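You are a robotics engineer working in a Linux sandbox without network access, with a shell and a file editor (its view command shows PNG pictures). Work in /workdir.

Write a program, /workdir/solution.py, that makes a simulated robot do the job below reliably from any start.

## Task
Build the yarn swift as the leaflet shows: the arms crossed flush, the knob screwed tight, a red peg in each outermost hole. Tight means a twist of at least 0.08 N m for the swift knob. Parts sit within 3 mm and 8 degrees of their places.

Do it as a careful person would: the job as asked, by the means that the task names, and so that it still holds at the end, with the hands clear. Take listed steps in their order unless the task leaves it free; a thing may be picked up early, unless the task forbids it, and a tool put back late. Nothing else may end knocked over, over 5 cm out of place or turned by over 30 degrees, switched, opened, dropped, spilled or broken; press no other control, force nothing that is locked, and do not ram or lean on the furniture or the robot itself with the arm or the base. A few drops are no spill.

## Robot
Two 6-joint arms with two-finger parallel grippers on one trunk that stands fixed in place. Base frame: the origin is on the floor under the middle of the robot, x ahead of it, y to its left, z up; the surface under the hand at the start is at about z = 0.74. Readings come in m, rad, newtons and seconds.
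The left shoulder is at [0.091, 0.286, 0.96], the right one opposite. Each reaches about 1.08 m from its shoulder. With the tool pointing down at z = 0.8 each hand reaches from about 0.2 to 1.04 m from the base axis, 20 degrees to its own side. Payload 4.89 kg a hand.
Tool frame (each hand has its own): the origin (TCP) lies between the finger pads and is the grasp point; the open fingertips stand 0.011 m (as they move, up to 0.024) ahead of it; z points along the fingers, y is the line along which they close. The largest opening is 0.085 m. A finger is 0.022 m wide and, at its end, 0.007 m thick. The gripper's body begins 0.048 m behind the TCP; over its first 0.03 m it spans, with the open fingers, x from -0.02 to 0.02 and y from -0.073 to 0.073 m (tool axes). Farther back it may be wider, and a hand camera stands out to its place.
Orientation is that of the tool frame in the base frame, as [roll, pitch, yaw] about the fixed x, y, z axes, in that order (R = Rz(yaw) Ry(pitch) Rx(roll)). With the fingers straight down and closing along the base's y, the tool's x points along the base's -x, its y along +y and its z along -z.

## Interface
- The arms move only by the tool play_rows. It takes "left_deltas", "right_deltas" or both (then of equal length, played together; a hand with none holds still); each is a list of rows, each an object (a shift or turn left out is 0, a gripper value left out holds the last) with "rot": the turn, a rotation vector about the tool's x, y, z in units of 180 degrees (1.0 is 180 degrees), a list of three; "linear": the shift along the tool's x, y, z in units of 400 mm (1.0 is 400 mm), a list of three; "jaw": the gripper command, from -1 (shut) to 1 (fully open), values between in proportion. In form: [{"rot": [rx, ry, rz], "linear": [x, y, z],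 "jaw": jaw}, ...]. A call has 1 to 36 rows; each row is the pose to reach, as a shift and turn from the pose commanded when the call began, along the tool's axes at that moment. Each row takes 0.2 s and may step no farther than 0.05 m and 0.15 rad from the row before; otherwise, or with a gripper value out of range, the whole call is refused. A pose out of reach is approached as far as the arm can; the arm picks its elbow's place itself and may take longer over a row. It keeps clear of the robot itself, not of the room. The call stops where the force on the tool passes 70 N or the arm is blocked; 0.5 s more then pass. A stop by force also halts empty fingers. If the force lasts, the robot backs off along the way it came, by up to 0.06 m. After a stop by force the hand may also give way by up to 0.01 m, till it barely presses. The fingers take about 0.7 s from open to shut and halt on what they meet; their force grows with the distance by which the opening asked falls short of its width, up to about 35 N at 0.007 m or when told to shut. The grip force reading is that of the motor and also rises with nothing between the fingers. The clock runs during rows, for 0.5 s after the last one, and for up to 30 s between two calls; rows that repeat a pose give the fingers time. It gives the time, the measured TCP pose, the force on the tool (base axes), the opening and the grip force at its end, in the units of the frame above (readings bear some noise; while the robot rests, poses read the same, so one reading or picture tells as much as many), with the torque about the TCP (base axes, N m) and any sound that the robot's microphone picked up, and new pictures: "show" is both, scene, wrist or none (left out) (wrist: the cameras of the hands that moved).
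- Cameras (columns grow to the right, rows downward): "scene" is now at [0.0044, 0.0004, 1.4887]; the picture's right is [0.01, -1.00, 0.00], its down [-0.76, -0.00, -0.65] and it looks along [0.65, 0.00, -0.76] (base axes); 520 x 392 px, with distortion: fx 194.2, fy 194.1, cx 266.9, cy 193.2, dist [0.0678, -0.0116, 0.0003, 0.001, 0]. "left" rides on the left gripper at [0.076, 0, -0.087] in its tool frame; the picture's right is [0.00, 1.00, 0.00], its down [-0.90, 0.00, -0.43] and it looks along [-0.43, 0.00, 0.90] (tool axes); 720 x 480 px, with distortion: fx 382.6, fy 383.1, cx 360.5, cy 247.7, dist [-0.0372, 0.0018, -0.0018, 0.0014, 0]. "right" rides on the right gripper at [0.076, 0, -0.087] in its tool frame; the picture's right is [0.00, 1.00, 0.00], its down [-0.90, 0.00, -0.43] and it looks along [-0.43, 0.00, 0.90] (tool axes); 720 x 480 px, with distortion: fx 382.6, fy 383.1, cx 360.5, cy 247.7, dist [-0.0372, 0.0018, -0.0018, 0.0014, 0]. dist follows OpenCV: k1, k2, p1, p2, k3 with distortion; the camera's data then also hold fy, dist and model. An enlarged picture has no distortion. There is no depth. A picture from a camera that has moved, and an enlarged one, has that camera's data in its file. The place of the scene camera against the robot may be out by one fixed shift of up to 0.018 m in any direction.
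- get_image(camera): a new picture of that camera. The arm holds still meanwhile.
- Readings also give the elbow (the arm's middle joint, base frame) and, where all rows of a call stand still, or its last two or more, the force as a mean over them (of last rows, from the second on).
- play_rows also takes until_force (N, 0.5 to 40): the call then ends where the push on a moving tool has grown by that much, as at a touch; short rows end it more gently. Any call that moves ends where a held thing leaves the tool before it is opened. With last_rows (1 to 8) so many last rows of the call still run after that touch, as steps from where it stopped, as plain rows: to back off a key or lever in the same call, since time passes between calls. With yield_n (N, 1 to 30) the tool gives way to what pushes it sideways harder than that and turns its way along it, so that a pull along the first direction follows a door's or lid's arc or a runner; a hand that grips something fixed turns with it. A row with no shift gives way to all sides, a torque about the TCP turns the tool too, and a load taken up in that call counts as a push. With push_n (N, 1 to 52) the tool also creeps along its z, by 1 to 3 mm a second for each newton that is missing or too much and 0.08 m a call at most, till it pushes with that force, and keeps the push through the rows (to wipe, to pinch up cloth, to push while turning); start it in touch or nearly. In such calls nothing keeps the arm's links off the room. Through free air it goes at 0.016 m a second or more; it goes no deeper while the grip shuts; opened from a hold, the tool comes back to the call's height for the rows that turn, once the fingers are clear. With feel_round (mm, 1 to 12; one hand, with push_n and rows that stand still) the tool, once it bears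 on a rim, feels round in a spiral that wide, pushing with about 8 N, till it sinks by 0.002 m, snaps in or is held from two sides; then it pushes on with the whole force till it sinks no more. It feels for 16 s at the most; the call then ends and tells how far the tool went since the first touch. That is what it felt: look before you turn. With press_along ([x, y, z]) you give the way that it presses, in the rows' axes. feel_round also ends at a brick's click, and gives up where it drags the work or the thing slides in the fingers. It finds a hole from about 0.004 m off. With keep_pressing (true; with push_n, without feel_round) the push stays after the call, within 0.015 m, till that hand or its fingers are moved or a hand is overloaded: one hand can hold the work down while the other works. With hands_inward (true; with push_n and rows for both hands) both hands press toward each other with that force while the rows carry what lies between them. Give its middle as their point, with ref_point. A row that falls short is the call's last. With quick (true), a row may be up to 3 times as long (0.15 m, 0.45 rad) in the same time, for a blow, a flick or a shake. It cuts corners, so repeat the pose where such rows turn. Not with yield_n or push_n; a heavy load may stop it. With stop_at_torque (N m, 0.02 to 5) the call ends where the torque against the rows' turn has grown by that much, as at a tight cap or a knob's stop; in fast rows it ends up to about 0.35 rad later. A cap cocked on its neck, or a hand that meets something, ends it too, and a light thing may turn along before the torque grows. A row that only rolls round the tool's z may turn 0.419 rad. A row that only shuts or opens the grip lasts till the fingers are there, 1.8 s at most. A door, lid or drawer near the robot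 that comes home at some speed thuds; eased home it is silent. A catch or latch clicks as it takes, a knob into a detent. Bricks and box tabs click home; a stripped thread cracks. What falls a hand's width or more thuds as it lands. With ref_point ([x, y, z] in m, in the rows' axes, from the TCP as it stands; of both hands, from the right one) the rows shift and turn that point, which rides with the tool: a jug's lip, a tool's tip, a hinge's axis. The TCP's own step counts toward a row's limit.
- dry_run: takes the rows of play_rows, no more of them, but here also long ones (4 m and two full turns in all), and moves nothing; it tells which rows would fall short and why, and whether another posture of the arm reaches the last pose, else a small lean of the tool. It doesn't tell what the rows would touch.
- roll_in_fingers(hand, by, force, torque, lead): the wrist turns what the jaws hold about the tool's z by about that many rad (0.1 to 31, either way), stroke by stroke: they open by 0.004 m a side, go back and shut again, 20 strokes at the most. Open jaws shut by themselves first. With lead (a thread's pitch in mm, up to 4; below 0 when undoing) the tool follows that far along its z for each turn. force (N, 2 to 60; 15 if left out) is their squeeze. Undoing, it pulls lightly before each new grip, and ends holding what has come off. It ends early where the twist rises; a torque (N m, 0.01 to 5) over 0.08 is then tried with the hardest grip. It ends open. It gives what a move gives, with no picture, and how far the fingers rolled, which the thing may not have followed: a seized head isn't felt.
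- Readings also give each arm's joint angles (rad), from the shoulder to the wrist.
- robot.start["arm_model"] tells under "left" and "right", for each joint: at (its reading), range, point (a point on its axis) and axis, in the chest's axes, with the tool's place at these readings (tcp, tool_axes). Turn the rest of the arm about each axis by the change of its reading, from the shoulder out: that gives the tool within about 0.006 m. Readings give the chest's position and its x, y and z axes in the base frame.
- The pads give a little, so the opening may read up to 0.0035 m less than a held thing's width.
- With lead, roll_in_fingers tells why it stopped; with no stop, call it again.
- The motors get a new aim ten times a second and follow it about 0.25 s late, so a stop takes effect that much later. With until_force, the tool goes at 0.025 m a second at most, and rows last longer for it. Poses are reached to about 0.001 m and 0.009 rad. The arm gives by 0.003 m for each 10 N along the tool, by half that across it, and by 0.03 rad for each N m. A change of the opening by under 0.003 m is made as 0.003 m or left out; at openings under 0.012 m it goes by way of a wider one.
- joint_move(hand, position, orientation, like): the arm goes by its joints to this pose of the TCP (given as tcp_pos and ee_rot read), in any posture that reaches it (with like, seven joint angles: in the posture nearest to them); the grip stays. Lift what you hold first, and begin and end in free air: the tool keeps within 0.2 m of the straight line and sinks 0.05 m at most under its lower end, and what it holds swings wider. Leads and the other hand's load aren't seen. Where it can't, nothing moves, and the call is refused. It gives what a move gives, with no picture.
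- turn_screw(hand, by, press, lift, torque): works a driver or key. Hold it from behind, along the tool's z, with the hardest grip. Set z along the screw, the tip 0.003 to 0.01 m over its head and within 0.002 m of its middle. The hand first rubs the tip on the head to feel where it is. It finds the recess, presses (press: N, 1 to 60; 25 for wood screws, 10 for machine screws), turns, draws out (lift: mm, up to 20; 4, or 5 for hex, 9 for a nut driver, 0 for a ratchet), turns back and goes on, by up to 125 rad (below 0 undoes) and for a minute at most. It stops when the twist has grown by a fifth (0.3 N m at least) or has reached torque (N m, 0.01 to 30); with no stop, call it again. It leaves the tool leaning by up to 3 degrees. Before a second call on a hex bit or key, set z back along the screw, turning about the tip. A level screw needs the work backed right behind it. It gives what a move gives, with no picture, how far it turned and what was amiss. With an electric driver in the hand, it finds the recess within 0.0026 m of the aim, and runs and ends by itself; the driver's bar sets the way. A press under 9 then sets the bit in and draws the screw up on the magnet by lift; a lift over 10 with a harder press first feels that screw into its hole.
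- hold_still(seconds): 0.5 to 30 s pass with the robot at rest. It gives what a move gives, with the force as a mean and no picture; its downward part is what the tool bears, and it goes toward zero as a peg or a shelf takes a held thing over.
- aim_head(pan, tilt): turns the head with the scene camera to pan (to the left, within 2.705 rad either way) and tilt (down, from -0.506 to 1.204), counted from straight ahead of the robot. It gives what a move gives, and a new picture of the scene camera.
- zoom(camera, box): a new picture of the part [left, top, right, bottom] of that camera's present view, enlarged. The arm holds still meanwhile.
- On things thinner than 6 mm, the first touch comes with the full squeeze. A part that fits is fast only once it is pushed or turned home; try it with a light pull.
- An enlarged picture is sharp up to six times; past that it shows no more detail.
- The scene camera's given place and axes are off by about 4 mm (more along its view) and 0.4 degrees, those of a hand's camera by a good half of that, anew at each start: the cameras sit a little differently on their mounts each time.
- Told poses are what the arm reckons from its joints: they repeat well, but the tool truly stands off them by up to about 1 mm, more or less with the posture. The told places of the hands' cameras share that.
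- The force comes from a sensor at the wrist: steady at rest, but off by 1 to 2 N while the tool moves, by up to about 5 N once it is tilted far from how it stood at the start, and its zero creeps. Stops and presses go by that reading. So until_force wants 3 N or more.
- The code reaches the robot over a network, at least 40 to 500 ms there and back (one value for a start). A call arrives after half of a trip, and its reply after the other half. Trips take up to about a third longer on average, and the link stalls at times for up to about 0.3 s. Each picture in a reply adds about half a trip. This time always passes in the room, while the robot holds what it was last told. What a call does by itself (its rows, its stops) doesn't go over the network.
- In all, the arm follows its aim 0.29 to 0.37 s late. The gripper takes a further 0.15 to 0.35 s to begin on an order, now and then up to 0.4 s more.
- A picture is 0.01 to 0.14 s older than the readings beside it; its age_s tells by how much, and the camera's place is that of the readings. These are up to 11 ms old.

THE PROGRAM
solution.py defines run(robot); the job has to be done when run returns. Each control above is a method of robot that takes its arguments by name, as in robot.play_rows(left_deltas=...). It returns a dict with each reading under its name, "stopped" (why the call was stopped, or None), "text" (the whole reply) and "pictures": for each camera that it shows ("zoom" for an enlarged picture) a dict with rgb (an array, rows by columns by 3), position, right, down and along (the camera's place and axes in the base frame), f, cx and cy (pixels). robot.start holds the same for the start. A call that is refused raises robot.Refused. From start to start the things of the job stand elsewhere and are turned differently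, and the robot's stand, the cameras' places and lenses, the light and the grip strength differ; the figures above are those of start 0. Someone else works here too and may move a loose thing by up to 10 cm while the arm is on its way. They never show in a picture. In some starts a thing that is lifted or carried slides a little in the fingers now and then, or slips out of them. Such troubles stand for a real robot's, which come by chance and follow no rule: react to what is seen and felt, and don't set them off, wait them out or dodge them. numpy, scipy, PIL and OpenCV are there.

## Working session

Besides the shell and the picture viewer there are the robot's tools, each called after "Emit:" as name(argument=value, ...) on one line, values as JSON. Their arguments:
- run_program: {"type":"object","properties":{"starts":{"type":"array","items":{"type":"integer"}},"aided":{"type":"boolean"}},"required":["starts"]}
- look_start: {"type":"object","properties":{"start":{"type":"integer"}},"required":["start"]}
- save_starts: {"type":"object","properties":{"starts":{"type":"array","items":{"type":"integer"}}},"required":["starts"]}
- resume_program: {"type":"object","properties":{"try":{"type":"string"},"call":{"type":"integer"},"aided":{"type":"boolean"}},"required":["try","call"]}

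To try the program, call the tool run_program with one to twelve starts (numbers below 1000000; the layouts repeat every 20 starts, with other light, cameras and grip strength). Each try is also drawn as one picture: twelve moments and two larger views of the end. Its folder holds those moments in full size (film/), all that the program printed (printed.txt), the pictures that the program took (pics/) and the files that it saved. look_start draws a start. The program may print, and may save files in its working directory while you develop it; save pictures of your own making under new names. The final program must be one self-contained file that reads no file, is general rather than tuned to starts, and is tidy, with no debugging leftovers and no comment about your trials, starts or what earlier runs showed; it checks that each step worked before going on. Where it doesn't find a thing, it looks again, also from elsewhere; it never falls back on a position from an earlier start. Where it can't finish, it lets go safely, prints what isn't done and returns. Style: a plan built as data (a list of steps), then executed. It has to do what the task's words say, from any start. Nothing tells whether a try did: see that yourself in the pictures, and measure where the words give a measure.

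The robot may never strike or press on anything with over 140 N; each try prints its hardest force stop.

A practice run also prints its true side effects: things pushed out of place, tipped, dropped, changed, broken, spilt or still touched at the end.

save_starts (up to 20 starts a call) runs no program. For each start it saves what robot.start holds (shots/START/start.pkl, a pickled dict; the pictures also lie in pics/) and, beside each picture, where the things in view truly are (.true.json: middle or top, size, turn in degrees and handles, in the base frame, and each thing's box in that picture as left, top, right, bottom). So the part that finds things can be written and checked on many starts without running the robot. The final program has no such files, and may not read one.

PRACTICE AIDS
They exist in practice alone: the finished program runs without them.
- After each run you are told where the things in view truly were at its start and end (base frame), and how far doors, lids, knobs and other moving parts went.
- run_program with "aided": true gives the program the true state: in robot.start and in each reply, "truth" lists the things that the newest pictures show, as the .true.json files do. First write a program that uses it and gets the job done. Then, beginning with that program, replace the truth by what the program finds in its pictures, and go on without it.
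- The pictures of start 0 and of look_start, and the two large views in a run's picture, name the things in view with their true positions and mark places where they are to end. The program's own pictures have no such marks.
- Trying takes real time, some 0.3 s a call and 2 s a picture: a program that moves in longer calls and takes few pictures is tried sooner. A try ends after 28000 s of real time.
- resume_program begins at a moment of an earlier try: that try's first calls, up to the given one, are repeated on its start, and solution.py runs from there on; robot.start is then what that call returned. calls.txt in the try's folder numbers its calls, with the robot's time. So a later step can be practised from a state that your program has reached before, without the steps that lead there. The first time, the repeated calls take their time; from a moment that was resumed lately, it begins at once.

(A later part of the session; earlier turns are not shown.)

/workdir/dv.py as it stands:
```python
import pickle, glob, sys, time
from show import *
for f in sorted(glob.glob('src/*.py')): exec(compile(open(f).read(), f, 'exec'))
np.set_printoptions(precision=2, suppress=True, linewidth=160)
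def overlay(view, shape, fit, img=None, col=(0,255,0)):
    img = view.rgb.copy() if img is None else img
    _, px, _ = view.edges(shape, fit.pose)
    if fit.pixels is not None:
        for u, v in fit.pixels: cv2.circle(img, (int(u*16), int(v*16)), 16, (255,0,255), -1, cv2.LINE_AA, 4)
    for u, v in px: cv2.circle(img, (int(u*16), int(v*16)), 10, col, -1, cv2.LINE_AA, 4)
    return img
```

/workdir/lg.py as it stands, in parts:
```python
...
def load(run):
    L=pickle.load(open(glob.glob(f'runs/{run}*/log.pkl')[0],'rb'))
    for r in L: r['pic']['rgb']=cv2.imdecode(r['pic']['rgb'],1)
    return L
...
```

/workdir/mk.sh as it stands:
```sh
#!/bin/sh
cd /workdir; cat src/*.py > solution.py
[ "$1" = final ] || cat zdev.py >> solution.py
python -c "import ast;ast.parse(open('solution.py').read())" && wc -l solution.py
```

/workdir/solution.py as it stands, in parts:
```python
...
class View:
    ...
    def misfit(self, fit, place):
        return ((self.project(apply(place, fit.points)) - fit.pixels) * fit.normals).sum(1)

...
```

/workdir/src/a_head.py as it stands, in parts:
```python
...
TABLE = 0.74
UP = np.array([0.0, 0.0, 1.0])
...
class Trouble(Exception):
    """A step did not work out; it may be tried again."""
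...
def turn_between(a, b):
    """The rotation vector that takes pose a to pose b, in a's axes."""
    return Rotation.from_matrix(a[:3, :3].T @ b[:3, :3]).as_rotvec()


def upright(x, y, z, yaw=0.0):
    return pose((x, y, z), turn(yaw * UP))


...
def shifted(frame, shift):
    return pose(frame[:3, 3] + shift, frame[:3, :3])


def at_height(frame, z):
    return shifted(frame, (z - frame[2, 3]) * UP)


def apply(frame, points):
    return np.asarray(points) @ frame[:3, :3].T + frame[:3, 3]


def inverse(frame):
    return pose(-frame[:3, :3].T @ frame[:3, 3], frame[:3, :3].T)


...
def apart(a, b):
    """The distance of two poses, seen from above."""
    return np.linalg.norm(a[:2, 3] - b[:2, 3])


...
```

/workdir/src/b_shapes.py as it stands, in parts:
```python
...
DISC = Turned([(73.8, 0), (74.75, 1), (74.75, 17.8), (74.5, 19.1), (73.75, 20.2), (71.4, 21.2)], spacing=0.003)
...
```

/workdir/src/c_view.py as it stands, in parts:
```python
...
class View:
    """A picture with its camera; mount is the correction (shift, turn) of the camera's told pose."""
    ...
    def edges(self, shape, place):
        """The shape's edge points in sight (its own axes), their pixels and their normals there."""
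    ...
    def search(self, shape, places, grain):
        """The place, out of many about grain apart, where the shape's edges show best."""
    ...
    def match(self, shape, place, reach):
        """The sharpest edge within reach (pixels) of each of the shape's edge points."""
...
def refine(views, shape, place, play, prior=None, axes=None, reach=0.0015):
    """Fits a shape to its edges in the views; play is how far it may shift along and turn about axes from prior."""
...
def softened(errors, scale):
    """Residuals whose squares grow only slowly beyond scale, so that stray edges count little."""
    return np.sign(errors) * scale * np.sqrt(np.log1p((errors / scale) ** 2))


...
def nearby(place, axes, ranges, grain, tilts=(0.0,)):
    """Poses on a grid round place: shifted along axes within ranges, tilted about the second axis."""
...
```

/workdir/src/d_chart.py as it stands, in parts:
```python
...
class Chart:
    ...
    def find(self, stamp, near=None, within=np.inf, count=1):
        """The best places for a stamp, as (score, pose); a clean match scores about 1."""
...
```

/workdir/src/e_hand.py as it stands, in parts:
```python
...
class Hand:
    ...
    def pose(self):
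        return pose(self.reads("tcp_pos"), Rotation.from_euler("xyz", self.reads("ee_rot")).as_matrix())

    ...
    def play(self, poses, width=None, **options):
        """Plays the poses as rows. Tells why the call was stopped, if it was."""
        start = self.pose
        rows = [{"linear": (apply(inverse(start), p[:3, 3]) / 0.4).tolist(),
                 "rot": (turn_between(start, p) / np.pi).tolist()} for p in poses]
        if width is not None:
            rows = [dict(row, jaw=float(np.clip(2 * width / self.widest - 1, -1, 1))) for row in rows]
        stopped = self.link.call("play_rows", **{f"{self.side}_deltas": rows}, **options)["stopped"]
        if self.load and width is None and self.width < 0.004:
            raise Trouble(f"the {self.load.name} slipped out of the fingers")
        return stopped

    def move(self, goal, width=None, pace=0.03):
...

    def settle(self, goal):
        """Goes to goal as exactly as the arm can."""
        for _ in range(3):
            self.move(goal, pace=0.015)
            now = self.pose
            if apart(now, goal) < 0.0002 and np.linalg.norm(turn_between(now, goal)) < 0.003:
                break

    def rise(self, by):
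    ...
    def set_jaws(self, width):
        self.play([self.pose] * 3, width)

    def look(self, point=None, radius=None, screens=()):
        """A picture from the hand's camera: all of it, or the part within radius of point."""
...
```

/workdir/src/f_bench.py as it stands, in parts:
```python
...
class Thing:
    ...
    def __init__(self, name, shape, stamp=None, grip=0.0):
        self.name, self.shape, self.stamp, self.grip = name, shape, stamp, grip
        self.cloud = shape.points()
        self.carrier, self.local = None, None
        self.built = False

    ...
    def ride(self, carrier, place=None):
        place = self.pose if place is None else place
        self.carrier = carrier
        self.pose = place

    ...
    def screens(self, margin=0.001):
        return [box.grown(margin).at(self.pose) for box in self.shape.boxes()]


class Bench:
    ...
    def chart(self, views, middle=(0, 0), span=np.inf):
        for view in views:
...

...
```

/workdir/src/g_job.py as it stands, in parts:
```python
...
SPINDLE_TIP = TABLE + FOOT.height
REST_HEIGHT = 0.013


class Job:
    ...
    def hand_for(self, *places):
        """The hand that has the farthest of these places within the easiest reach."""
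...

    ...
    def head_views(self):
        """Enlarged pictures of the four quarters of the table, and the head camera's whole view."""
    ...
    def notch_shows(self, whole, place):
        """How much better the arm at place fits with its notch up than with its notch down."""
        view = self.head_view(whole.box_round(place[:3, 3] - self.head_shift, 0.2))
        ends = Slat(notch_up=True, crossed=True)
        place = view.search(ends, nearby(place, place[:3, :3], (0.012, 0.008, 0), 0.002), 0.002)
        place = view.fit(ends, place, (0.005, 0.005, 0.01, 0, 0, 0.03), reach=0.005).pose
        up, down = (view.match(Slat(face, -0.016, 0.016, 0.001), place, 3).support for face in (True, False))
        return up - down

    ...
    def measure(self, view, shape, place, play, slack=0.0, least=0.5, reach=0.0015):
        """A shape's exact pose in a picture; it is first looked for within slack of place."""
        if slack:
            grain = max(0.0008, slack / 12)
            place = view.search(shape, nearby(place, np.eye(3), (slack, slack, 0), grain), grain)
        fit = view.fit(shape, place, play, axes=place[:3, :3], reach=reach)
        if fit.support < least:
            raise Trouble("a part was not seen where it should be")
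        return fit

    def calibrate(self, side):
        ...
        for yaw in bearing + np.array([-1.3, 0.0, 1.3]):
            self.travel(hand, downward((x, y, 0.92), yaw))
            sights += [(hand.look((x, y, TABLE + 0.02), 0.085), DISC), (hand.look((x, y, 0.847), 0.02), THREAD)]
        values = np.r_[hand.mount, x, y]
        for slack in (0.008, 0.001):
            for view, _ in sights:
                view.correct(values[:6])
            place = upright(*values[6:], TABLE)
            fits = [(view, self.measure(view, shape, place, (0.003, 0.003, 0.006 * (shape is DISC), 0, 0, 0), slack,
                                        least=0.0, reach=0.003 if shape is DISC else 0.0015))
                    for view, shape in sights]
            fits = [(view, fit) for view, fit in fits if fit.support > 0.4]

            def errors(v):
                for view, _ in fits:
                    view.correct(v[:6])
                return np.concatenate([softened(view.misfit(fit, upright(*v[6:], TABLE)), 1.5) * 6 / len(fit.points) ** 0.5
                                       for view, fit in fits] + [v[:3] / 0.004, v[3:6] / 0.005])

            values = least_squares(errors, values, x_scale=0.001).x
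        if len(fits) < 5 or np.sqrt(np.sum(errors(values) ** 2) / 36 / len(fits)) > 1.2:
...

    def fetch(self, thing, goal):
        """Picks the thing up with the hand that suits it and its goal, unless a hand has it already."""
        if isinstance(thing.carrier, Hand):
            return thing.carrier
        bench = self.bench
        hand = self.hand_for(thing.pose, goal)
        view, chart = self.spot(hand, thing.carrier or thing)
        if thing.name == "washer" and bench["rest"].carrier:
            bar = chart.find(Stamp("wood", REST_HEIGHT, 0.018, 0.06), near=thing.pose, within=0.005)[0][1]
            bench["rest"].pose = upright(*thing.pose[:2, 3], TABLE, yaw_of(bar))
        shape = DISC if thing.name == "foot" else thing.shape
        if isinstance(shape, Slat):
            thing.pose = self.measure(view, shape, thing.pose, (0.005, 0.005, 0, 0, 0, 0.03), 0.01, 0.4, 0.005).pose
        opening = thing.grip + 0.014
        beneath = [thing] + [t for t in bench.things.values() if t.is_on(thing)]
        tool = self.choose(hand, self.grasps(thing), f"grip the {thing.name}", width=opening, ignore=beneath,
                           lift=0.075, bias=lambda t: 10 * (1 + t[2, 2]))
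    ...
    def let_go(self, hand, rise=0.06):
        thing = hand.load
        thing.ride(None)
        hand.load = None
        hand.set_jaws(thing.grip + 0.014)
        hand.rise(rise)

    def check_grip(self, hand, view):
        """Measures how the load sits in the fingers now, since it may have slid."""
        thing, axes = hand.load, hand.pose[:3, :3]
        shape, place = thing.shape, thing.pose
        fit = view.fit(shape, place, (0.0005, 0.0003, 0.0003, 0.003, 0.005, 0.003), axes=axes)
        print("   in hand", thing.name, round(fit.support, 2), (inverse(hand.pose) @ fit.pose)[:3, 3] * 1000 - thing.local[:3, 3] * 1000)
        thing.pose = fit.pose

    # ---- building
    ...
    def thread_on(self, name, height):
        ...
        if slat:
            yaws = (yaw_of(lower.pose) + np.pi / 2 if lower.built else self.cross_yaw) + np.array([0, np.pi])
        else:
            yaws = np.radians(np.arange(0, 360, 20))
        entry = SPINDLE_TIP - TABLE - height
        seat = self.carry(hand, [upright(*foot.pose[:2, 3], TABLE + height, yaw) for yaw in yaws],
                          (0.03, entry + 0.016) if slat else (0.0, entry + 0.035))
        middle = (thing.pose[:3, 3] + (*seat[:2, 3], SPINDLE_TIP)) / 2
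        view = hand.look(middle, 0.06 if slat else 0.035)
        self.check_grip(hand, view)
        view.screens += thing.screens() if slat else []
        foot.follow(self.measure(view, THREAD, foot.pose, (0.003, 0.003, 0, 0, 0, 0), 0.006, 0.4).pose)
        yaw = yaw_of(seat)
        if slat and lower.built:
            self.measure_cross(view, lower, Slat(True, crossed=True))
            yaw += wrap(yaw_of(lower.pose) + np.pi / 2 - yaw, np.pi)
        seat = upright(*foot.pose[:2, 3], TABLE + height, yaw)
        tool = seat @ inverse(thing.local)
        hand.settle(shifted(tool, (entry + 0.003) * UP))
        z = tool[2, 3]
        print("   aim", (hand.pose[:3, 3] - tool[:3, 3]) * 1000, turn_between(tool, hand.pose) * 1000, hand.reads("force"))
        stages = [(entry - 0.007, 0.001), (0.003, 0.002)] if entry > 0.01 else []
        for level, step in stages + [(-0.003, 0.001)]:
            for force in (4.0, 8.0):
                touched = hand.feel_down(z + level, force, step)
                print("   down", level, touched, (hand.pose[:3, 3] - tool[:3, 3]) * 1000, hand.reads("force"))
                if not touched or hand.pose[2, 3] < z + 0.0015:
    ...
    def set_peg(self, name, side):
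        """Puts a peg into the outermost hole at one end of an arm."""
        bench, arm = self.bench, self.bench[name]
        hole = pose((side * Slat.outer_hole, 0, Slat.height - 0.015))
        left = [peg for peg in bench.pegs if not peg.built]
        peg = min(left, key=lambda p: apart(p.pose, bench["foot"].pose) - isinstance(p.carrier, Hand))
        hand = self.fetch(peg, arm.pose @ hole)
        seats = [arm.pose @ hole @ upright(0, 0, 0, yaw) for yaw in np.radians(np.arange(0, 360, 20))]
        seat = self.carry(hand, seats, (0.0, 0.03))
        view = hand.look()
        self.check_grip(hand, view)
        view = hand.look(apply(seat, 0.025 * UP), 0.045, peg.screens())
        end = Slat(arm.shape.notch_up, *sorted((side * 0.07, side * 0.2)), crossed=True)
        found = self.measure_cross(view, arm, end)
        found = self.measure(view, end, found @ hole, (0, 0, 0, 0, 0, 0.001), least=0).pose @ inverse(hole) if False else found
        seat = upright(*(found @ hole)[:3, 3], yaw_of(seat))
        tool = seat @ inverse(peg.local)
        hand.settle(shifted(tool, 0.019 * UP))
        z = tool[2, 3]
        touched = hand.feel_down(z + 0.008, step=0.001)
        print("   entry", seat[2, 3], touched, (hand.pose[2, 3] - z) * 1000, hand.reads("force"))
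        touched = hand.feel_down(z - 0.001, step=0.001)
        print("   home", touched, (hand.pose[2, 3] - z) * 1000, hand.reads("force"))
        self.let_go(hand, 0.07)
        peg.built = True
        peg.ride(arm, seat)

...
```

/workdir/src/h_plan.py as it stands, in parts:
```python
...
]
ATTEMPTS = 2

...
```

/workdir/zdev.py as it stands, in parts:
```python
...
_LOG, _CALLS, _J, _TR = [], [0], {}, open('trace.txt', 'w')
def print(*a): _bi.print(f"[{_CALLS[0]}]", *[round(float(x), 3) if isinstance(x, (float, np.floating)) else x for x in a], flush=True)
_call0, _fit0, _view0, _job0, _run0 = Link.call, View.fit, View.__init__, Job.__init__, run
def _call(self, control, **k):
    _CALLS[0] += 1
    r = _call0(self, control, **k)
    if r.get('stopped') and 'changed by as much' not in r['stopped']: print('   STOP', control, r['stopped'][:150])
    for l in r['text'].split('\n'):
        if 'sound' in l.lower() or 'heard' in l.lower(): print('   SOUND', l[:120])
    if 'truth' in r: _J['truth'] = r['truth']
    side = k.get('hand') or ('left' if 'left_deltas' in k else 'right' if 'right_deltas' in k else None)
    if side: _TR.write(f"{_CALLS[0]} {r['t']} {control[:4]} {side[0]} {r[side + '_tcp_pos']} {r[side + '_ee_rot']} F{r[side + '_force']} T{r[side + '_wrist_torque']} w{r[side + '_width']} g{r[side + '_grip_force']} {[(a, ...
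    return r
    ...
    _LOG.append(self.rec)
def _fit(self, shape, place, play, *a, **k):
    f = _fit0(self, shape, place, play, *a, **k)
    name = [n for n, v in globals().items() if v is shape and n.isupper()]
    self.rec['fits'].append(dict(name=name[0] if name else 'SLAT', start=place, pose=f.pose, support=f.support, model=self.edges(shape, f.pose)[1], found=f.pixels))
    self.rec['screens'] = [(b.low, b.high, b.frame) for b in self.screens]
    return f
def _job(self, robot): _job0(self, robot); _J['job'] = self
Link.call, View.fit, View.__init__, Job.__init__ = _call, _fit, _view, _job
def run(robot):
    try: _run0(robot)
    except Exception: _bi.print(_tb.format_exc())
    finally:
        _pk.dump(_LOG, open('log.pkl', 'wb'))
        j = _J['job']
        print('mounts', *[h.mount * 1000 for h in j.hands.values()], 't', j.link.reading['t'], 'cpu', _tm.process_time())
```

```bash
cd /workdir; python - <<'EOF'
import re
def sub(path, old, new, count=1):
    s=open(path).read()
    assert s.count(old)>=1, (path, old)
    open(path,'w').write(s.replace(old,new) if count==0 else s.replace(old,new,count))
g='src/g_job.py'
sub(g,"place = view.fit(ends, place, (0.005, 0.005, 0.01, 0, 0, 0.03), reach=0.005).pose","place = refine([view], ends, place, (0.005, 0.005, 0.01, 0, 0, 0.03), reach=0.005).pose")
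sub(g,"fit = view.fit(shape, place, play, axes=place[:3, :3], reach=reach)","fit = refine([view], shape, place, play, reach=reach)")
sub(g,"""            fits = [(view, self.measure(view, shape, place, (0.003, 0.003, 0.006 * (shape is DISC), 0, 0, 0), slack,
                                        least=0.0, reach=0.003 if shape is DISC else 0.0015))
                    for view, shape in sights]
            fits = [(view, fit) for view, fit in fits if fit.support > 0.4]
""","""            fits = []
            for view, shape in sights:
                play, reach = ((0.003, 0.003, 0.006, 0, 0, 0), 0.003) if shape is DISC else (LEVEL_SHIFT, 0.0015)
                fit = view.match(shape, self.measure(view, shape, place, play, slack, 0.0, reach).pose, 4)
                fits += [(view, fit)] * bool(fit.support > 0.4)
""")
sub(g,"""                return np.concatenate([softened(view.misfit(fit, upright(*v[6:], TABLE)), 1.5) * 6 / len(fit.points) ** 0.5
                                       for view, fit in fits] + [v[:3] / 0.004, v[3:6] / 0.005])""",
"""                misfits = [view.errors(fit, upright(*v[6:], TABLE), 1.5) for view, fit in fits]
                return np.concatenate(misfits + [v[:3] / 0.004, v[3:6] / 0.005])""")
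sub(g,"REST_HEIGHT = 0.013\n","REST_HEIGHT = 0.013\nLEVEL_SHIFT = (0.003, 0.003, 0, 0, 0, 0)\n")
sub(g,'''    def check_grip(self, hand, view):
        """Measures how the load sits in the fingers now, since it may have slid."""
        thing, axes = hand.load, hand.pose[:3, :3]
        shape, place = thing.shape, thing.pose
        fit = view.fit(shape, place, (0.0005, 0.0003, 0.0003, 0.003, 0.005, 0.003), axes=axes)
        print("   in hand", thing.name, round(fit.support, 2), (inverse(hand.pose) @ fit.pose)[:3, 3] * 1000 - thing.local[:3, 3] * 1000)
        thing.pose = fit.pose
''','''    def check_grip(self, hand, views):
        """Measures how the load sits in the fingers now, since it may have slid."""
        thing, axes = hand.load, hand.pose[:3, :3]
        shape, place = thing.shape, thing.pose
        fit = refine(views, shape, place, (0.0005, 0.0003, 0.0003, 0.003, 0.005, 0.003), axes=axes)
        slid = views[0].search(shape, nearby(place, axes, (0.009, 0, 0.009), 0.001, np.arange(-0.21, 0.22, 0.03)), 0.001)
        slid = refine(views, shape, slid, (0.004, 0.001, 0.004, 0.01, 0.08, 0.01), place, axes, 0.002)
        for f in fit, slid:
            l = inverse(hand.pose) @ f.pose
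            note("   in hand", thing.name, round(f.support, 2), (l[:3, 3] - thing.local[:3, 3]) * 1000, thing.local[:3, :3] @ turn_between(thing.local, l) * 1000)
        if slid.support > fit.support + 0.15:
            print("   SLID", thing.name, fit.support, slid.support)
        thing.pose = slid.pose if slid.support > fit.support + 0.15 else fit.pose
''')
sub(g,"""        view = hand.look(middle, 0.06 if slat else 0.035)
        self.check_grip(hand, view)""","""        view = hand.look(middle, 0.06 if slat else 0.035)
        self.check_grip(hand, [view])""")
sub(g,"""        view = hand.look()
        self.check_grip(hand, view)
        view = hand.look(apply(seat, 0.025 * UP), 0.045, peg.screens())
""","""        whole, view = hand.look(), hand.look(apply(seat, 0.025 * UP), 0.045)
        self.check_grip(hand, [whole, view])
        view.screens += peg.screens()
""")
sub(g,"""        found = self.measure(view, end, found @ hole, (0, 0, 0, 0, 0, 0.001), least=0).pose @ inverse(hole) if False else found
""","")
sub(g,"hand.settle(shifted(tool, 0.019 * UP))","hand.settle(shifted(tool, 0.019 * UP), peg.local[:3, 3])")
sub(g,"hand.settle(shifted(tool, (entry + 0.003) * UP))","hand.settle(shifted(tool, (entry + 0.003) * UP), thing.local[:3, 3])")
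sub(g,'print("   ','note("   ',0)
sub(g,'note("   SLID','print("   SLID')
sub(g,"""        hand = self.hand_for(thing.pose, goal)
""","""        hand = self.hand_for(thing.pose, goal)
        if thing.fallen:
            self.recover(thing)
""")
sub(g,'''    def fetch(self, thing, goal):''','''    def recover(self, thing):
        hand = min(self.hands.values(), key=lambda h: apart(h.pose, thing.pose))
        hand.look()
        hand.move(at_height(hand.pose, 1.02), hand.widest)
        hand.look()
        views, _ = self.head_views()
        if not (thing.stamp and thing.name in ("washer", "lower arm", "upper arm", "foot", "collar")):
            raise SystemError("stop")
        score, place = self.bench.chart(views).find(thing.stamp, near=thing.pose, within=0.15)[0]
        print("   refound", score, place[:2, 3] - thing.pose[:2, 3])
        thing.pose, thing.fallen = place, False

    def fetch(self, thing, goal):''')
sub('src/f_bench.py',"self.built = False","self.built = self.fallen = False")
e='src/e_hand.py'
sub(e,'''        if self.load and width is None and self.width < 0.004:
            raise Trouble(f"the {self.load.name} slipped out of the fingers")
        return stopped
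''','''        if self.load and (self.width < self.load.grip / 2 or "left the tool" in (stopped or "")):
            thing = self.release()
            thing.fallen = True
            raise Trouble(f"the {thing.name} slipped out of the fingers")
        return stopped

    def release(self):
        """Notes that the hand no longer has its load."""
        thing, self.load = self.load, None
        thing.ride(None)
        return thing
''')
sub(e,'''    def settle(self, goal):
        """Goes to goal as exactly as the arm can."""
        for _ in range(3):
            self.move(goal, pace=0.015)
            now = self.pose
            if apart(now, goal) < 0.0002 and np.linalg.norm(turn_between(now, goal)) < 0.003:
                break
''','''    def settle(self, goal, point=(0, 0, 0)):
        """Goes to goal, and then brings this point of the tool's frame to its place as exactly as it can."""
        self.move(goal, pace=0.015)
        for _ in range(3):
            off = apply(goal, point) - apply(self.pose, point)
            if np.linalg.norm(off[:2]) < 0.00035:
                break
            self.move(shifted(self.pose, off))
''')
sub(g,"""        thing = hand.load
        thing.ride(None)
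        hand.load = None
        hand.set_jaws(thing.grip + 0.014)""","""        hand.set_jaws(hand.release().grip + 0.014)""")
sub('src/h_plan.py','ATTEMPTS = 2','ATTEMPTS = 3')
z='zdev.py'
sub(z,"Link.call, View.fit, View.__init__, Job.__init__, run","Link.call, refine, View.__init__, Job.__init__, run")
s=open(z).read()
a=s.index("def _fit(");b=s.index("def _job(")
s=s[:a]+'''def refine(views, shape, place, *a, **k):
    f = _fit0(views, shape, place, *a, **k)
    name = [n for n, v in globals().items() if v is shape and n.isupper()]
    for v in views:
        v.rec['fits'].append(dict(name=name[0] if name else 'SLAT', start=place, pose=f.pose, support=f.support, model=v.edges(shape, f.pose)[1], found=v.match(shape, f.pose, 4).pixels))
        v.rec['screens'] = [(b.low, b.high, b.frame) for b in v.screens]
    return f
_NF = open('notes.txt', 'w')
def note(*a): _bi.print(f"[{_CALLS[0]}]", *[round(float(x), 3) if isinstance(x, (float, np.floating)) else x for x in a], file=_NF, flush=True)
'''+s[b:]
s=s.replace("Link.call, View.fit, View.__init__, Job.__init__ = _call, _fit, _view, _job","Link.call, View.__init__, Job.__init__ = _call, _view, _job")
s=s.replace('''def print(*a): _bi.print(f"[{_CALLS[0]}]", *[round(float(x), 3) if isinstance(x, (float, np.floating)) else x for x in a], flush=True)''',
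'''def print(*a):
    note(*a)
    if not str(a[0]).startswith('done'): _bi.print(f"[{_CALLS[0]}]", *[round(float(x), 3) if isinstance(x, (float, np.floating)) else x for x in a], flush=True)''')
s=s.replace("if r.get('stopped') and 'changed by as much' not in r['stopped']:","if r.get('stopped') and not any(w in r['stopped'] for w in ('changed by as much', 'torque asked', 'torque grew')):")
s=s.replace("print('mounts', *[h.mount * 1000 for h in j.hands.values()], 't', j.link.reading['t'], 'cpu', _tm.process_time())","note('mounts', *[h.mount * 1000 for h in j.hands.values()]); print('t', j.link.reading['t'], 'cpu', _tm.process_time())")
open(z,'w').write(s)
EOF
./mk.sh
```

```text
1335 solution.py
```

Emit:
run_program(starts=[40,41,42,43,44,47,48,50], aided=true)

```text
start 40: the program ran to its end; ended at 665 s after 255 calls; force stops 0; side effects: none; picture: runs/017_start40/film.png
truly, at the start (base frame, m): swift foot middle [0.772, 0.075, 0.797], turned 93.0 degrees; white glide washer middle [0.732, -0.272, 0.755], turned -114.0 degrees; swift arm middle [0.5, 0.234, 0.748], turned 119.0 degrees; swift arm middle [0.592, -0.288, 0.748], turned -89.0 degrees; red swift peg middle [0.691, 0.374, 0.799], turned -96.0 degrees; red swift peg middle [0.686, 0.324, 0.799], turned -96.0 degrees; red swift peg middle [0.68, 0.274, 0.799], turned -96.0 degrees; red swift peg middle [0.675, 0.224, 0.799], turned -96.0 degrees; brass collar middle [0.698, -0.069, 0.746], turned 178.0 degrees; swift knob middle [0.754, -0.111, 0.757], turned 125.0 degrees; washer rest middle [0.732, -0.272, 0.746], turned -114.0 degrees; peg block middle [0.683, 0.299, 0.752], turned -96.0 degrees; swift leaflet middle [0.978, -0.038, 0.873], turned -86.0 degrees
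truly, at the end (base frame, m): swift foot middle [0.506, -0.004, 0.797], turned 92.0 degrees; white glide washer middle [0.506, -0.004, 0.812], turned -96.0 degrees; swift arm middle [0.506, -0.004, 0.822], turned -173.0 degrees; swift arm middle [0.506, -0.004, 0.822], turned 96.0 degrees; red swift peg middle [0.487, 0.165, 0.865], turned -146.0 degrees; red swift peg middle [0.525, -0.173, 0.865], turned 174.0 degrees; red swift peg middle [0.675, 0.016, 0.865], turned -155.0 degrees; red swift peg middle [0.338, -0.024, 0.866], turned -95.0 degrees; brass collar middle [0.506, -0.004, 0.836], turned 117.0 degrees; swift knob middle [0.506, -0.004, 0.86], turned 129.0 degrees
[255] t 664.6 cpu 25.591

start 41: the program ran to its end; ended at 179 s after 96 calls; force stops 0; side effects: sw washer is still touched; picture: runs/017_start41/film.png
truly, at the start (base frame, m): swift foot middle [0.645, 0.051, 0.797], turned -121.0 degrees; white glide washer middle [0.608, -0.11, 0.755], turned -89.0 degrees; swift arm middle [0.462, 0.326, 0.748], turned -98.0 degrees; swift arm middle [0.473, -0.261, 0.748], turned -97.0 degrees; red swift peg middle [0.608, 0.384, 0.799], turned -80.0 degrees; red swift peg middle [0.617, 0.335, 0.799], turned -80.0 degrees; red swift peg middle [0.626, 0.286, 0.799], turned -80.0 degrees; red swift peg middle [0.635, 0.236, 0.799], turned -80.0 degrees; brass collar middle [0.328, -0.138, 0.746], turned -145.0 degrees; swift knob middle [0.596, -0.323, 0.757], turned 72.0 degrees; washer rest middle [0.608, -0.11, 0.746], turned -89.0 degrees; peg block middle [0.621, 0.31, 0.752], turned -80.0 degrees; swift leaflet middle [0.863, 0.012, 0.873], turned -90.0 degrees
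truly, at the end (base frame, m): swift foot middle [0.581, 0.055, 0.797], turned -121.0 degrees; white glide washer middle [0.579, 0.054, 0.877], turned -91.0 degrees; swift arm middle [0.462, 0.326, 0.748], turned -98.0 degrees; swift arm middle [0.473, -0.261, 0.748], turned -97.0 degrees; red swift peg middle [0.608, 0.384, 0.799], turned -80.0 degrees; red swift peg middle [0.617, 0.335, 0.799], turned -80.0 degrees; red swift peg middle [0.626, 0.286, 0.799], turned -80.0 degrees; red swift peg middle [0.635, 0.236, 0.799], turned -80.0 degrees; brass collar middle [0.328, -0.138, 0.746], turned -145.0 degrees; swift knob middle [0.596, -0.323, 0.757], turned 72.0 degrees; washer rest middle [0.608, -0.11, 0.746], turned -89.0 degrees; swift leaflet middle [0.863, 0.012, 0.873], turned -90.0 degrees; peg block middle [0.621, 0.31, 0.752], turned -80.0 degrees
[63]    SLID washer 0.496 0.842
[73] put the washer on the spindle: the washer did not slide home
[83] put the washer on the spindle: the washer did not slide home
[96] put the washer on the spindle: the washer did not slide home
[96] not done: put the washer on the spindle; put on the arm with its notch up; cross it with the arm with its notch down; put on the collar; set the knob on the thread; screw the knob tight; set the first peg; set the second peg; set the third peg; set the fourth peg; take the hands clear
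[96] t 178.8 cpu 16.161

start 42: the program ran to its end; ended at 737 s after 259 calls; force stops 0; side effects: none; picture: runs/017_start42/film.png
truly, at the start (base frame, m): swift foot middle [0.709, 0.038, 0.797], turned 82.0 degrees; white glide washer middle [0.689, -0.174, 0.755], turned -107.0 degrees; swift arm middle [0.423, 0.185, 0.748], turned 97.0 degrees; swift arm middle [0.587, -0.319, 0.748], turned -99.0 degrees; red swift peg middle [0.63, 0.352, 0.799], turned -76.0 degrees; red swift peg middle [0.642, 0.303, 0.799], turned -76.0 degrees; red swift peg middle [0.654, 0.255, 0.799], turned -76.0 degrees; red swift peg middle [0.666, 0.206, 0.799], turned -76.0 degrees; brass collar middle [0.804, -0.173, 0.746], turned 126.0 degrees; swift knob middle [0.801, -0.411, 0.757], turned 57.0 degrees; peg block middle [0.648, 0.279, 0.752], turned -76.0 degrees; washer rest middle [0.689, -0.174, 0.746], turned -107.0 degrees
truly, at the end (base frame, m): swift foot middle [0.654, 0.055, 0.797], turned 82.0 degrees; swift arm middle [0.655, 0.054, 0.822], turned 120.0 degrees; swift arm middle [0.655, 0.055, 0.822], turned -150.0 degrees; red swift peg middle [0.507, -0.029, 0.865], turned -69.0 degrees; red swift peg middle [0.802, 0.138, 0.865], turned -49.0 degrees; red swift peg middle [0.739, -0.094, 0.865], turned -59.0 degrees; red swift peg middle [0.571, 0.202, 0.865], turned -59.0 degrees; brass collar middle [0.655, 0.054, 0.836], turned 146.0 degrees; swift knob middle [0.654, 0.055, 0.86], turned 77.0 degrees
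[259] t 737.2 cpu 25.196

start 43: the program ran to its end; ended at 661 s after 251 calls; force stops 0; side effects: none; picture: runs/017_start43/film.png
truly, at the start (base frame, m): swift foot middle [0.535, 0.19, 0.797], turned -69.0 degrees; white glide washer middle [0.709, -0.151, 0.755], turned -118.0 degrees; swift arm middle [0.817, 0.425, 0.748], turned -95.0 degrees; swift arm middle [0.581, -0.221, 0.748], turned -88.0 degrees; red swift peg middle [0.706, 0.366, 0.799], turned -95.0 degrees; red swift peg middle [0.702, 0.316, 0.799], turned -95.0 degrees; red swift peg middle [0.697, 0.266, 0.799], turned -95.0 degrees; red swift peg middle [0.692, 0.217, 0.799], turned -95.0 degrees; brass collar middle [0.792, -0.269, 0.746], turned -151.0 degrees; swift knob middle [0.512, -0.077, 0.757], turned 59.0 degrees; peg block middle [0.699, 0.291, 0.752], turned -95.0 degrees; washer rest middle [0.709, -0.151, 0.746], turned -118.0 degrees
truly, at the end (base frame, m): swift foot middle [0.48, 0.116, 0.797], turned -73.0 degrees; swift arm middle [0.481, 0.115, 0.822], turned -122.0 degrees; swift arm middle [0.481, 0.115, 0.822], turned 148.0 degrees; red swift peg middle [0.337, 0.206, 0.865], turned -154.0 degrees; red swift peg middle [0.625, 0.025, 0.865], turned -171.0 degrees; red swift peg middle [0.392, -0.029, 0.865], turned 160.0 degrees; red swift peg middle [0.57, 0.26, 0.865], turned -40.0 degrees; brass collar middle [0.48, 0.115, 0.836], turned -132.0 degrees; swift knob middle [0.48, 0.116, 0.86], turned 55.0 degrees
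[20] calibrate the left camera: the left camera's pictures of the foot disagree
[251] t 660.9 cpu 25.505

start 44: the program ran to its end; ended at 837 s after 281 calls; force stops 0; side effects: none; picture: runs/017_start44/film.png
truly, at the start (base frame, m): swift foot middle [0.677, 0.074, 0.797], turned 107.0 degrees; white glide washer middle [0.685, -0.105, 0.755], turned -72.0 degrees; swift arm middle [0.474, 0.348, 0.748], turned -97.0 degrees; swift arm middle [0.517, -0.253, 0.748], turned -89.0 degrees; red swift peg middle [0.592, 0.413, 0.799], turned -83.0 degrees; red swift peg middle [0.598, 0.363, 0.799], turned -83.0 degrees; red swift peg middle [0.604, 0.313, 0.799], turned -83.0 degrees; red swift peg middle [0.61, 0.264, 0.799], turned -83.0 degrees; brass collar middle [0.742, -0.189, 0.746], turned 124.0 degrees; swift knob middle [0.425, -0.088, 0.757], turned 47.0 degrees; washer rest middle [0.685, -0.105, 0.746], turned -72.0 degrees; peg block middle [0.601, 0.338, 0.752], turned -83.0 degrees; swift leaflet middle [0.891, 0.067, 0.873], turned -90.0 degrees
truly, at the end (base frame, m): swift foot middle [0.61, 0.115, 0.797], turned 106.0 degrees; swift arm middle [0.61, 0.115, 0.822], turned 135.0 degrees; swift arm middle [0.61, 0.115, 0.822], turned -135.0 degrees; red swift peg middle [0.49, -0.005, 0.865], turned 161.0 degrees; red swift peg middle [0.731, 0.235, 0.865], turned -134.0 degrees; red swift peg middle [0.49, 0.236, 0.865], turned -44.0 degrees; red swift peg middle [0.73, -0.006, 0.865], turned -64.0 degrees; brass collar middle [0.61, 0.116, 0.836], turned 124.0 degrees; swift knob middle [0.61, 0.115, 0.86], turned 107.0 degrees
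[79]    SLID lower arm 0.265 0.716
[100]    STOP play_rows stopped in row 6 (right hand): the held thing left the tool; the commanded pose is now the measured one
[100] cross it with the arm with its notch down: the upper arm slipped out of the fingers
[109]    refound 0.902 [-0.011  0.018]
[281] t 836.5 cpu 28.237

start 47: the program ran to its end; ended at 183 s after 90 calls; force stops 0; side effects: none; picture: runs/017_start47/film.png
truly, at the start (base frame, m): swift foot middle [0.706, 0.061, 0.797], turned -177.0 degrees; white glide washer middle [0.72, -0.1, 0.755], turned -120.0 degrees; swift arm middle [0.471, 0.173, 0.748], turned -75.0 degrees; swift arm middle [0.588, -0.306, 0.748], turned -83.0 degrees; red swift peg middle [0.755, 0.332, 0.799], turned -87.0 degrees; red swift peg middle [0.757, 0.282, 0.799], turned -87.0 degrees; red swift peg middle [0.76, 0.232, 0.799], turned -87.0 degrees; red swift peg middle [0.762, 0.183, 0.799], turned -87.0 degrees; brass collar middle [0.549, -0.056, 0.746], turned -177.0 degrees; swift knob middle [0.687, -0.314, 0.757], turned -141.0 degrees; washer rest middle [0.72, -0.1, 0.746], turned -120.0 degrees; peg block middle [0.758, 0.257, 0.752], turned -87.0 degrees; swift leaflet middle [0.949, -0.085, 0.873], turned -78.0 degrees
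truly, at the end (base frame, m): swift foot middle [0.596, 0.189, 0.797], turned -177.0 degrees; white glide washer middle [0.718, -0.101, 0.755], turned -134.0 degrees; swift arm middle [0.471, 0.173, 0.748], turned -75.0 degrees; swift arm middle [0.588, -0.306, 0.748], turned -83.0 degrees; red swift peg middle [0.755, 0.332, 0.799], turned -87.0 degrees; red swift peg middle [0.757, 0.282, 0.799], turned -87.0 degrees; red swift peg middle [0.76, 0.232, 0.799], turned -87.0 degrees; red swift peg middle [0.762, 0.183, 0.799], turned -87.0 degrees; brass collar middle [0.549, -0.056, 0.746], turned -177.0 degrees; swift knob middle [0.687, -0.314, 0.757], turned -141.0 degrees; washer rest middle [0.72, -0.1, 0.746], turned -120.0 degrees; swift leaflet middle [0.949, -0.085, 0.873], turned -78.0 degrees; peg block middle [0.758, 0.257, 0.752], turned -87.0 degrees
[45]    STOP play_rows stopped in row 5 (left hand): the held thing left the tool; the commanded pose is now the measured one
[45] stand the foot where the arms have room: the foot slipped out of the fingers
[54]    refound 0.933 [-0.    -0.003]
[77]    STOP play_rows stopped in row 4 (left hand): the held thing left the tool; the commanded pose is now the measured one
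[77] put the washer on the spindle: the washer slipped out of the fingers
[86]    refound 0.914 [-0.002 -0.001]
[88] put the washer on the spindle: the left hand has no room to grip the washer
[90] put the washer on the spindle: the left hand has no room to grip the washer
[90] not done: put the washer on the spindle; put on the arm with its notch up; cross it with the arm with its notch down; put on the collar; set the knob on the thread; screw the knob tight; set the first peg; set the second peg; set the third peg; set the fourth peg; take the hands clear
[90] t 182.4 cpu 24.633

start 48: the program ran to its end; ended at 676 s after 251 calls; force stops 0; side effects: none; picture: runs/017_start48/film.png
truly, at the start (base frame, m): swift foot middle [0.587, 0.052, 0.797], turned 165.0 degrees; white glide washer middle [0.477, -0.185, 0.755], turned -61.0 degrees; swift arm middle [0.357, 0.205, 0.748], turned 85.0 degrees; swift arm middle [0.348, -0.212, 0.748], turned -103.0 degrees; red swift peg middle [0.592, 0.375, 0.799], turned -73.0 degrees; red swift peg middle [0.606, 0.328, 0.799], turned -73.0 degrees; red swift peg middle [0.62, 0.28, 0.799], turned -73.0 degrees; red swift peg middle [0.634, 0.232, 0.799], turned -73.0 degrees; brass collar middle [0.627, -0.335, 0.746], turned 30.0 degrees; swift knob middle [0.647, -0.116, 0.757], turned -26.0 degrees; washer rest middle [0.477, -0.185, 0.746], turned -61.0 degrees; swift leaflet middle [0.838, -0.129, 0.873], turned -89.0 degrees; peg block middle [0.613, 0.304, 0.752], turned -73.0 degrees
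truly, at the end (base frame, m): swift foot middle [0.587, 0.05, 0.797], turned 165.0 degrees; swift arm middle [0.587, 0.051, 0.822], turned 127.0 degrees; swift arm middle [0.588, 0.051, 0.822], turned -143.0 degrees; red swift peg middle [0.452, -0.051, 0.865], turned -64.0 degrees; red swift peg middle [0.724, 0.153, 0.865], turned -62.0 degrees; red swift peg middle [0.616, -0.071, 0.748], turned 164.0 degrees; red swift peg middle [0.486, 0.188, 0.864], turned -42.0 degrees; brass collar middle [0.587, 0.05, 0.836], turned 50.0 degrees; swift knob middle [0.587, 0.05, 0.86], turned -26.0 degrees
[202]    SOUND heard: thud
[251] t 676.0 cpu 25.353

start 50: the program ran to its end; ended at 324 s after 168 calls; force stops 0; side effects: none; picture: runs/017_start50/film.png
truly, at the start (base frame, m): swift foot middle [0.679, 0.004, 0.797], turned 132.0 degrees; white glide washer middle [0.775, -0.193, 0.755], turned -116.0 degrees; swift arm middle [0.495, 0.344, 0.748], turned 69.0 degrees; swift arm middle [0.613, -0.325, 0.748], turned -95.0 degrees; red swift peg middle [0.716, 0.343, 0.799], turned -88.0 degrees; red swift peg middle [0.718, 0.293, 0.799], turned -88.0 degrees; red swift peg middle [0.72, 0.243, 0.799], turned -88.0 degrees; red swift peg middle [0.722, 0.193, 0.799], turned -88.0 degrees; brass collar middle [0.693, -0.14, 0.746], turned 45.0 degrees; swift knob middle [0.378, -0.235, 0.757], turned 4.0 degrees; peg block middle [0.719, 0.268, 0.752], turned -88.0 degrees; washer rest middle [0.775, -0.193, 0.746], turned -116.0 degrees
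truly, at the end (base frame, m): swift foot middle [0.609, 0.01, 0.797], turned 132.0 degrees; swift arm middle [0.609, 0.01, 0.822], turned 0.0 degrees; swift arm middle [0.61, 0.01, 0.822], turned -90.0 degrees; red swift peg middle [0.716, 0.343, 0.799], turned -88.0 degrees; red swift peg middle [0.718, 0.293, 0.799], turned -88.0 degrees; red swift peg middle [0.72, 0.243, 0.799], turned -88.0 degrees; red swift peg middle [0.722, 0.193, 0.799], turned -88.0 degrees; brass collar middle [0.686, -0.123, 0.746], turned 49.0 degrees; swift knob middle [0.378, -0.235, 0.757], turned 4.0 degrees; peg block middle [0.719, 0.268, 0.752], turned -88.0 degrees
[107]    STOP play_rows stopped in row 5 (right hand): the held thing left the tool; the commanded pose is now the measured one
[107] cross it with the arm with its notch down: the upper arm slipped out of the fingers
[116]    refound 0.862 [0.001 0.004]
[150]    STOP play_rows stopped in row 4 (right hand): the held thing left the tool; the commanded pose is now the measured one
[150]    SOUND heard: thud
[150] put on the collar: the collar slipped out of the fingers
[159]    refound 0.045 [-0.09   0.104]
[163] put on the collar: the collar is not where it was
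[168] put on the collar: the collar is not where it was
[168] not done: put on the collar; set the knob on the thread; screw the knob tight; set the first peg; set the second peg; set the third peg; set the fourth peg; take the hands clear
[168] t 323.8 cpu 24.749
```

```bash
cd /workdir; cut -c1-150 runs/017_start41/notes.txt | sed -n 5,30p; echo; grep -h "in hand" runs/017_start4[02348]/notes.txt runs/017_start50/notes.txt | awk 'NR%2==0' | cut -c1-120; sed -n '/^\[19/,/^\[21[0-9]/p' runs/017_start48/notes.txt | cut -c1-150
```

```text
[48] done: stand the foot where the arms have room
[63]    in hand washer 0.5 [-2.015 -0.297 -0.569] [-0.257  3.216  0.003]
[63]    in hand washer 0.84 [-0.39  -0.199 -4.176] [-10.329 -19.765  -0.066]
[63]    SLID washer 0.496 0.842
[67]    aim [-0.192 -0.046 47.529] [ 1.858 -0.766 -0.129] [ 0.4 -0.5 -0.4]
[68]    down 0.037 False [-0.192 -0.246 36.629] [ 0.5 -0.6  0.2]
[69]    down 0.003 True [-0.592 -0.046  5.329] [ 0.1 -0.5  0.8]
[70]    down 0.003 False [-0.592 -0.046  5.329] [-0.8 -1.3  4.7]
[71]    down -0.003 True [-0.592 -0.046  5.329] [ 0.3 -0.8  1.3]
[72]    down -0.003 True [-0.492 -0.046  5.329] [ 0.2 -0.5  1.3]
[73] put the washer on the spindle: the washer did not slide home
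[76]    in hand washer 0.88 [-0.076 -0.203 -0.06 ] [-0.789 -0.278 -0.013]
[76]    in hand washer 0.88 [-0.098 -0.206 -0.047] [-3.881 -1.215 -0.071]
[77]    aim [ 0.24  -0.067 47.59 ] [-7.931 -1.043 -0.146] [ 0.3 -1.4  0.4]
[78]    down 0.037 False [ 0.64   0.133 36.99 ] [ 0.  -0.8 -0.1]
[79]    down 0.003 True [0.34  0.133 5.49 ] [ 0.9 -1.1  0.7]
[80]    down 0.003 False [0.34  0.133 5.49 ] [-0.3 -1.5  4.7]
[81]    down -0.003 True [0.34  0.133 5.49 ] [ 0.4 -0.9  1.3]
[82]    down -0.003 True [0.34  0.133 5.49 ] [ 0.7 -0.9  1.4]
[83] put the washer on the spindle: the washer did not slide home
[86]    in hand washer 0.88 [0.292 0.219 0.019] [-0.616 -0.383 -0.01 ]
[86]    in hand washer 0.87 [0.274 0.239 0.043] [-2.656 -1.182 -0.05 ]
[90]    aim [-0.515 -0.071 47.774] [ 0.453 -0.427 -0.161] [ 0.  -0.6  0. ]
[91]    down 0.037 False [ 0.085  0.129 37.174] [ 0.3 -0.6 -0.2]
[92]    down 0.003 True [0.185 0.229 5.374] [-0.1 -0.8  0.3]
[93]    down 0.003 False [0.185 0.229 5.374] [-0.9 -1.4  4.1]

[63]    in hand washer 0.91 [0.026 0.076 0.5  ] [ -1.499 -14.026  -0.005]
[84]    in hand lower arm 0.82 [-0.591  0.304  0.728] [  1.887 -20.951  -0.95 ]
[106]    in hand upper arm 0.96 [-0.559  0.101  0.95 ] [ -0.018 -17.675   2.461]
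[127]    in hand collar 1.0 [ 0.034 -0.266  0.242] [-1.759 -5.688 -0.013]
[149]    in hand knob 1.0 [-0.6    0.204  0.954] [  0.461 -18.472   0.003]
[178]    in hand peg 1 0.87 [-0.156 -0.419  1.216] [ 3.083 -0.539  0.001]
[200]    in hand peg 2 0.8 [-0.068  0.343  1.287] [ 0.018 -1.33   0.   ]
[222]    in hand peg 3 0.88 [0.478 0.08  1.299] [ 1.317  5.512 -0.008]
[248]    in hand peg 4 0.88 [0.15  0.129 1.228] [-0.353  3.502  0.003]
[62]    in hand washer 0.87 [-0.543  0.09   0.624] [ -9.722 -13.454   0.001]
[88]    in hand lower arm 0.8 [-0.461  0.261  1.273] [-0.074  9.088 -1.153]
[110]    in hand upper arm 0.88 [-1.638  0.046  0.851] [-0.396 -1.271  1.902]
[132]    in hand collar 0.95 [-0.067  0.19   1.089] [-2.011 -8.346 -0.21 ]
[151]    in hand knob 1.0 [-0.619 -0.176  0.033] [  5.614 -14.941   0.046]
[184]    in hand peg 1 0.89 [-0.228  0.703  1.531] [-4.837  1.048  0.002]
[208]    in hand peg 2 0.84 [-0.428  0.022  1.904] [ 0.39   6.452 -0.003]
[228]    in hand peg 3 0.85 [ 0.355 -0.037  1.611] [ 2.056  5.463 -0.002]
[250]    in hand peg 4 0.87 [-0.486 -0.036  1.715] [ 1.693  7.876 -0.01 ]
[57]    in hand washer 0.93 [0.009 0.144 0.355] [  2.416 -11.265   0.002]
[83]    in hand lower arm 0.81 [0.299 0.235 0.843] [ 0.211 11.613 -0.423]
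[104]    in hand upper arm 0.86 [ 0.088 -0.219  1.145] [-0.685  5.075  3.54 ]
[124]    in hand collar 1.0 [-0.473  0.066  0.453] [-2.061 -9.112 -0.032]
[147]    in hand knob 0.97 [-1.031  0.376  1.423] [  3.425 -18.559   0.029]
[176]    in hand peg 1 0.93 [-0.653  0.54   1.292] [-1.734  5.56   0.01 ]
[199]    in hand peg 2 0.86 [-0.103  0.996  1.171] [-2.692  3.034  0.01 ]
[222]    in hand peg 3 0.85 [-0.225  0.94   0.619] [-4.184 -2.424  0.016]
[245]    in hand peg 4 0.88 [ 0.201  0.859 -0.37 ] [-7.274  3.5    0.013]
[59]    in hand washer 0.92 [-0.436 -0.18   0.682] [ -2.562 -28.604  -0.048]
[79]    in hand lower arm 0.72 [0.781 0.283 3.693] [  0.864 -27.518   5.473]
[122]    in hand upper arm 0.87 [0.327 0.144 0.819] [ 0.421  2.83  -0.724]
[146]    in hand collar 0.98 [-0.193 -0.113  0.455] [-2.756 -3.717 -0.04 ]
[171]    in hand knob 0.98 [-1.697  0.439  1.529] [ -0.227 -16.98   -0.002]
[202]    in hand peg 1 0.84 [-0.388  0.702  1.323] [ 0.071 -1.246 -0.001]
[227]    in hand peg 2 0.87 [-0.817  0.566  2.119] [ 1.49   6.095 -0.005]
[250]    in hand peg 3 0.85 [-0.284  0.601  1.75 ] [-5.649  7.623  0.05 ]
[274]    in hand peg 4 0.83 [1.084 0.954 1.339] [-5.174  2.321 -0.02 ]
[47]    in hand washer 0.94 [-0.387 -0.256  0.183] [ 12.302 -21.312   0.152]
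[73]    in hand lower arm 0.8 [-0.731  0.3    0.889] [ 1.133  3.951 -0.058]
[97]    in hand upper arm 0.87 [ 0.457 -0.097  0.811] [ 0.545  0.308 -0.742]
[118]    in hand collar 0.97 [-0.702  0.252  0.725] [ -2.216 -11.609  -0.037]
[139]    in hand knob 0.92 [-0.951 -0.26   0.845] [  5.643 -17.468   0.064]
[171]    in hand peg 1 0.86 [ 0.276 -0.164  1.021] [ 0.253 -2.416  0.   ]
[195]    in hand peg 2 0.79 [-0.467  0.338  3.046] [-2.955 14.433  0.012]
[216]    in hand peg 3 0.85 [ 0.406 -0.076  0.426] [-2.403 -6.021  0.005]
[242]    in hand peg 4 0.86 [ 0.254 -0.199  1.475] [ 4.916  1.181 -0.013]
[64]    in hand washer 0.91 [-0.436 -0.268  0.386] [  7.801 -11.106   0.045]
[87]    in hand lower arm 0.75 [0.566 0.109 0.583] [  1.405 -14.365   4.203]
[132]    in hand upper arm 0.87 [-0.124  0.29   1.069] [  0.351 -11.559  -0.733]
[195]    in hand peg 2 0.74 [0.605 0.372 0.127] [1.412 0.571 0.004]
[195]    in hand peg 2 0.79 [-0.467  0.338  3.046] [-2.955 14.433  0.012]
[200]    entry 0.815 False 7.979 [0.7 0.2 0.1]
[201]    home True 3.879 [1.1 0.5 1.9]
[202]    SOUND heard: thud
[203] done: set the second peg
[216]    in hand peg 3 0.84 [ 0.628 -0.095  0.046] [-1.725 -0.708  0.005]
```

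```bash
cd /workdir; python lg.py 017_start41 -c 63,75,85; grep -E "^(19[4-9]|20[0-4]) " runs/017_start48/trace.txt | cut -c1-200
```

```text
196 565.0 play l [0.6895, -0.085, 0.9046] [-3.14, -0.009, 2.316] F[1.1, 0.2, -0.2] T[-0.05, 0.17, 0.0] w0.0157 g42.7 [] 
197 566.2 play l [0.6892, -0.0838, 0.9049] [-3.14, -0.009, 2.318] F[0.8, -0.4, 0.4] T[0.05, 0.14, -0.02] w0.0157 g43.4 [] 
198 567.4 play l [0.6904, -0.0849, 0.9045] [-3.14, -0.009, 2.316] F[0.2, -0.2, -0.3] T[0.03, 0.04, 0.02] w0.0157 g42.7 [] 
199 568.6 play l [0.6898, -0.0845, 0.9054] [-3.14, -0.009, 2.318] F[0.6, -0.1, -0.5] T[0.0, 0.11, 0.0] w0.0157 g42.4 [] 
200 572.0 play l [0.6899, -0.0845, 0.8939] [-3.14, -0.009, 2.318] F[0.7, 0.2, 0.1] T[-0.02, 0.1, -0.01] w0.0157 g42.8 [('until_force', 3.0)] 
201 574.5 play l [0.6899, -0.0847, 0.8898] [-3.14, -0.009, 2.316] F[1.1, 0.5, 1.9] T[-0.05, 0.21, 0.02] w0.0157 g42.8 [('until_force', 3.0)] stopped in row 8 (left hand): the force on the tool changed
202 576.4 play l [0.6898, -0.0846, 0.8894] [-3.14, -0.009, 2.316] F[-0.1, -0.4, -0.3] T[0.04, 0.0, 0.02] w0.0301 g0.0 [] 
203 578.4 play l [0.6894, -0.0838, 0.9596] [-3.141, -0.005, 2.318] F[0.7, -0.1, -0.4] T[0.01, 0.11, 0.01] w0.0301 g0.0 [] 
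204 582.7 play l [0.5952, 0.2953, 0.9893] [-3.138, -0.004, -2.618] F[0.3, -0.2, -0.3] T[0.05, 0.07, 0.01] w0.0847 g0.1 [] 
```

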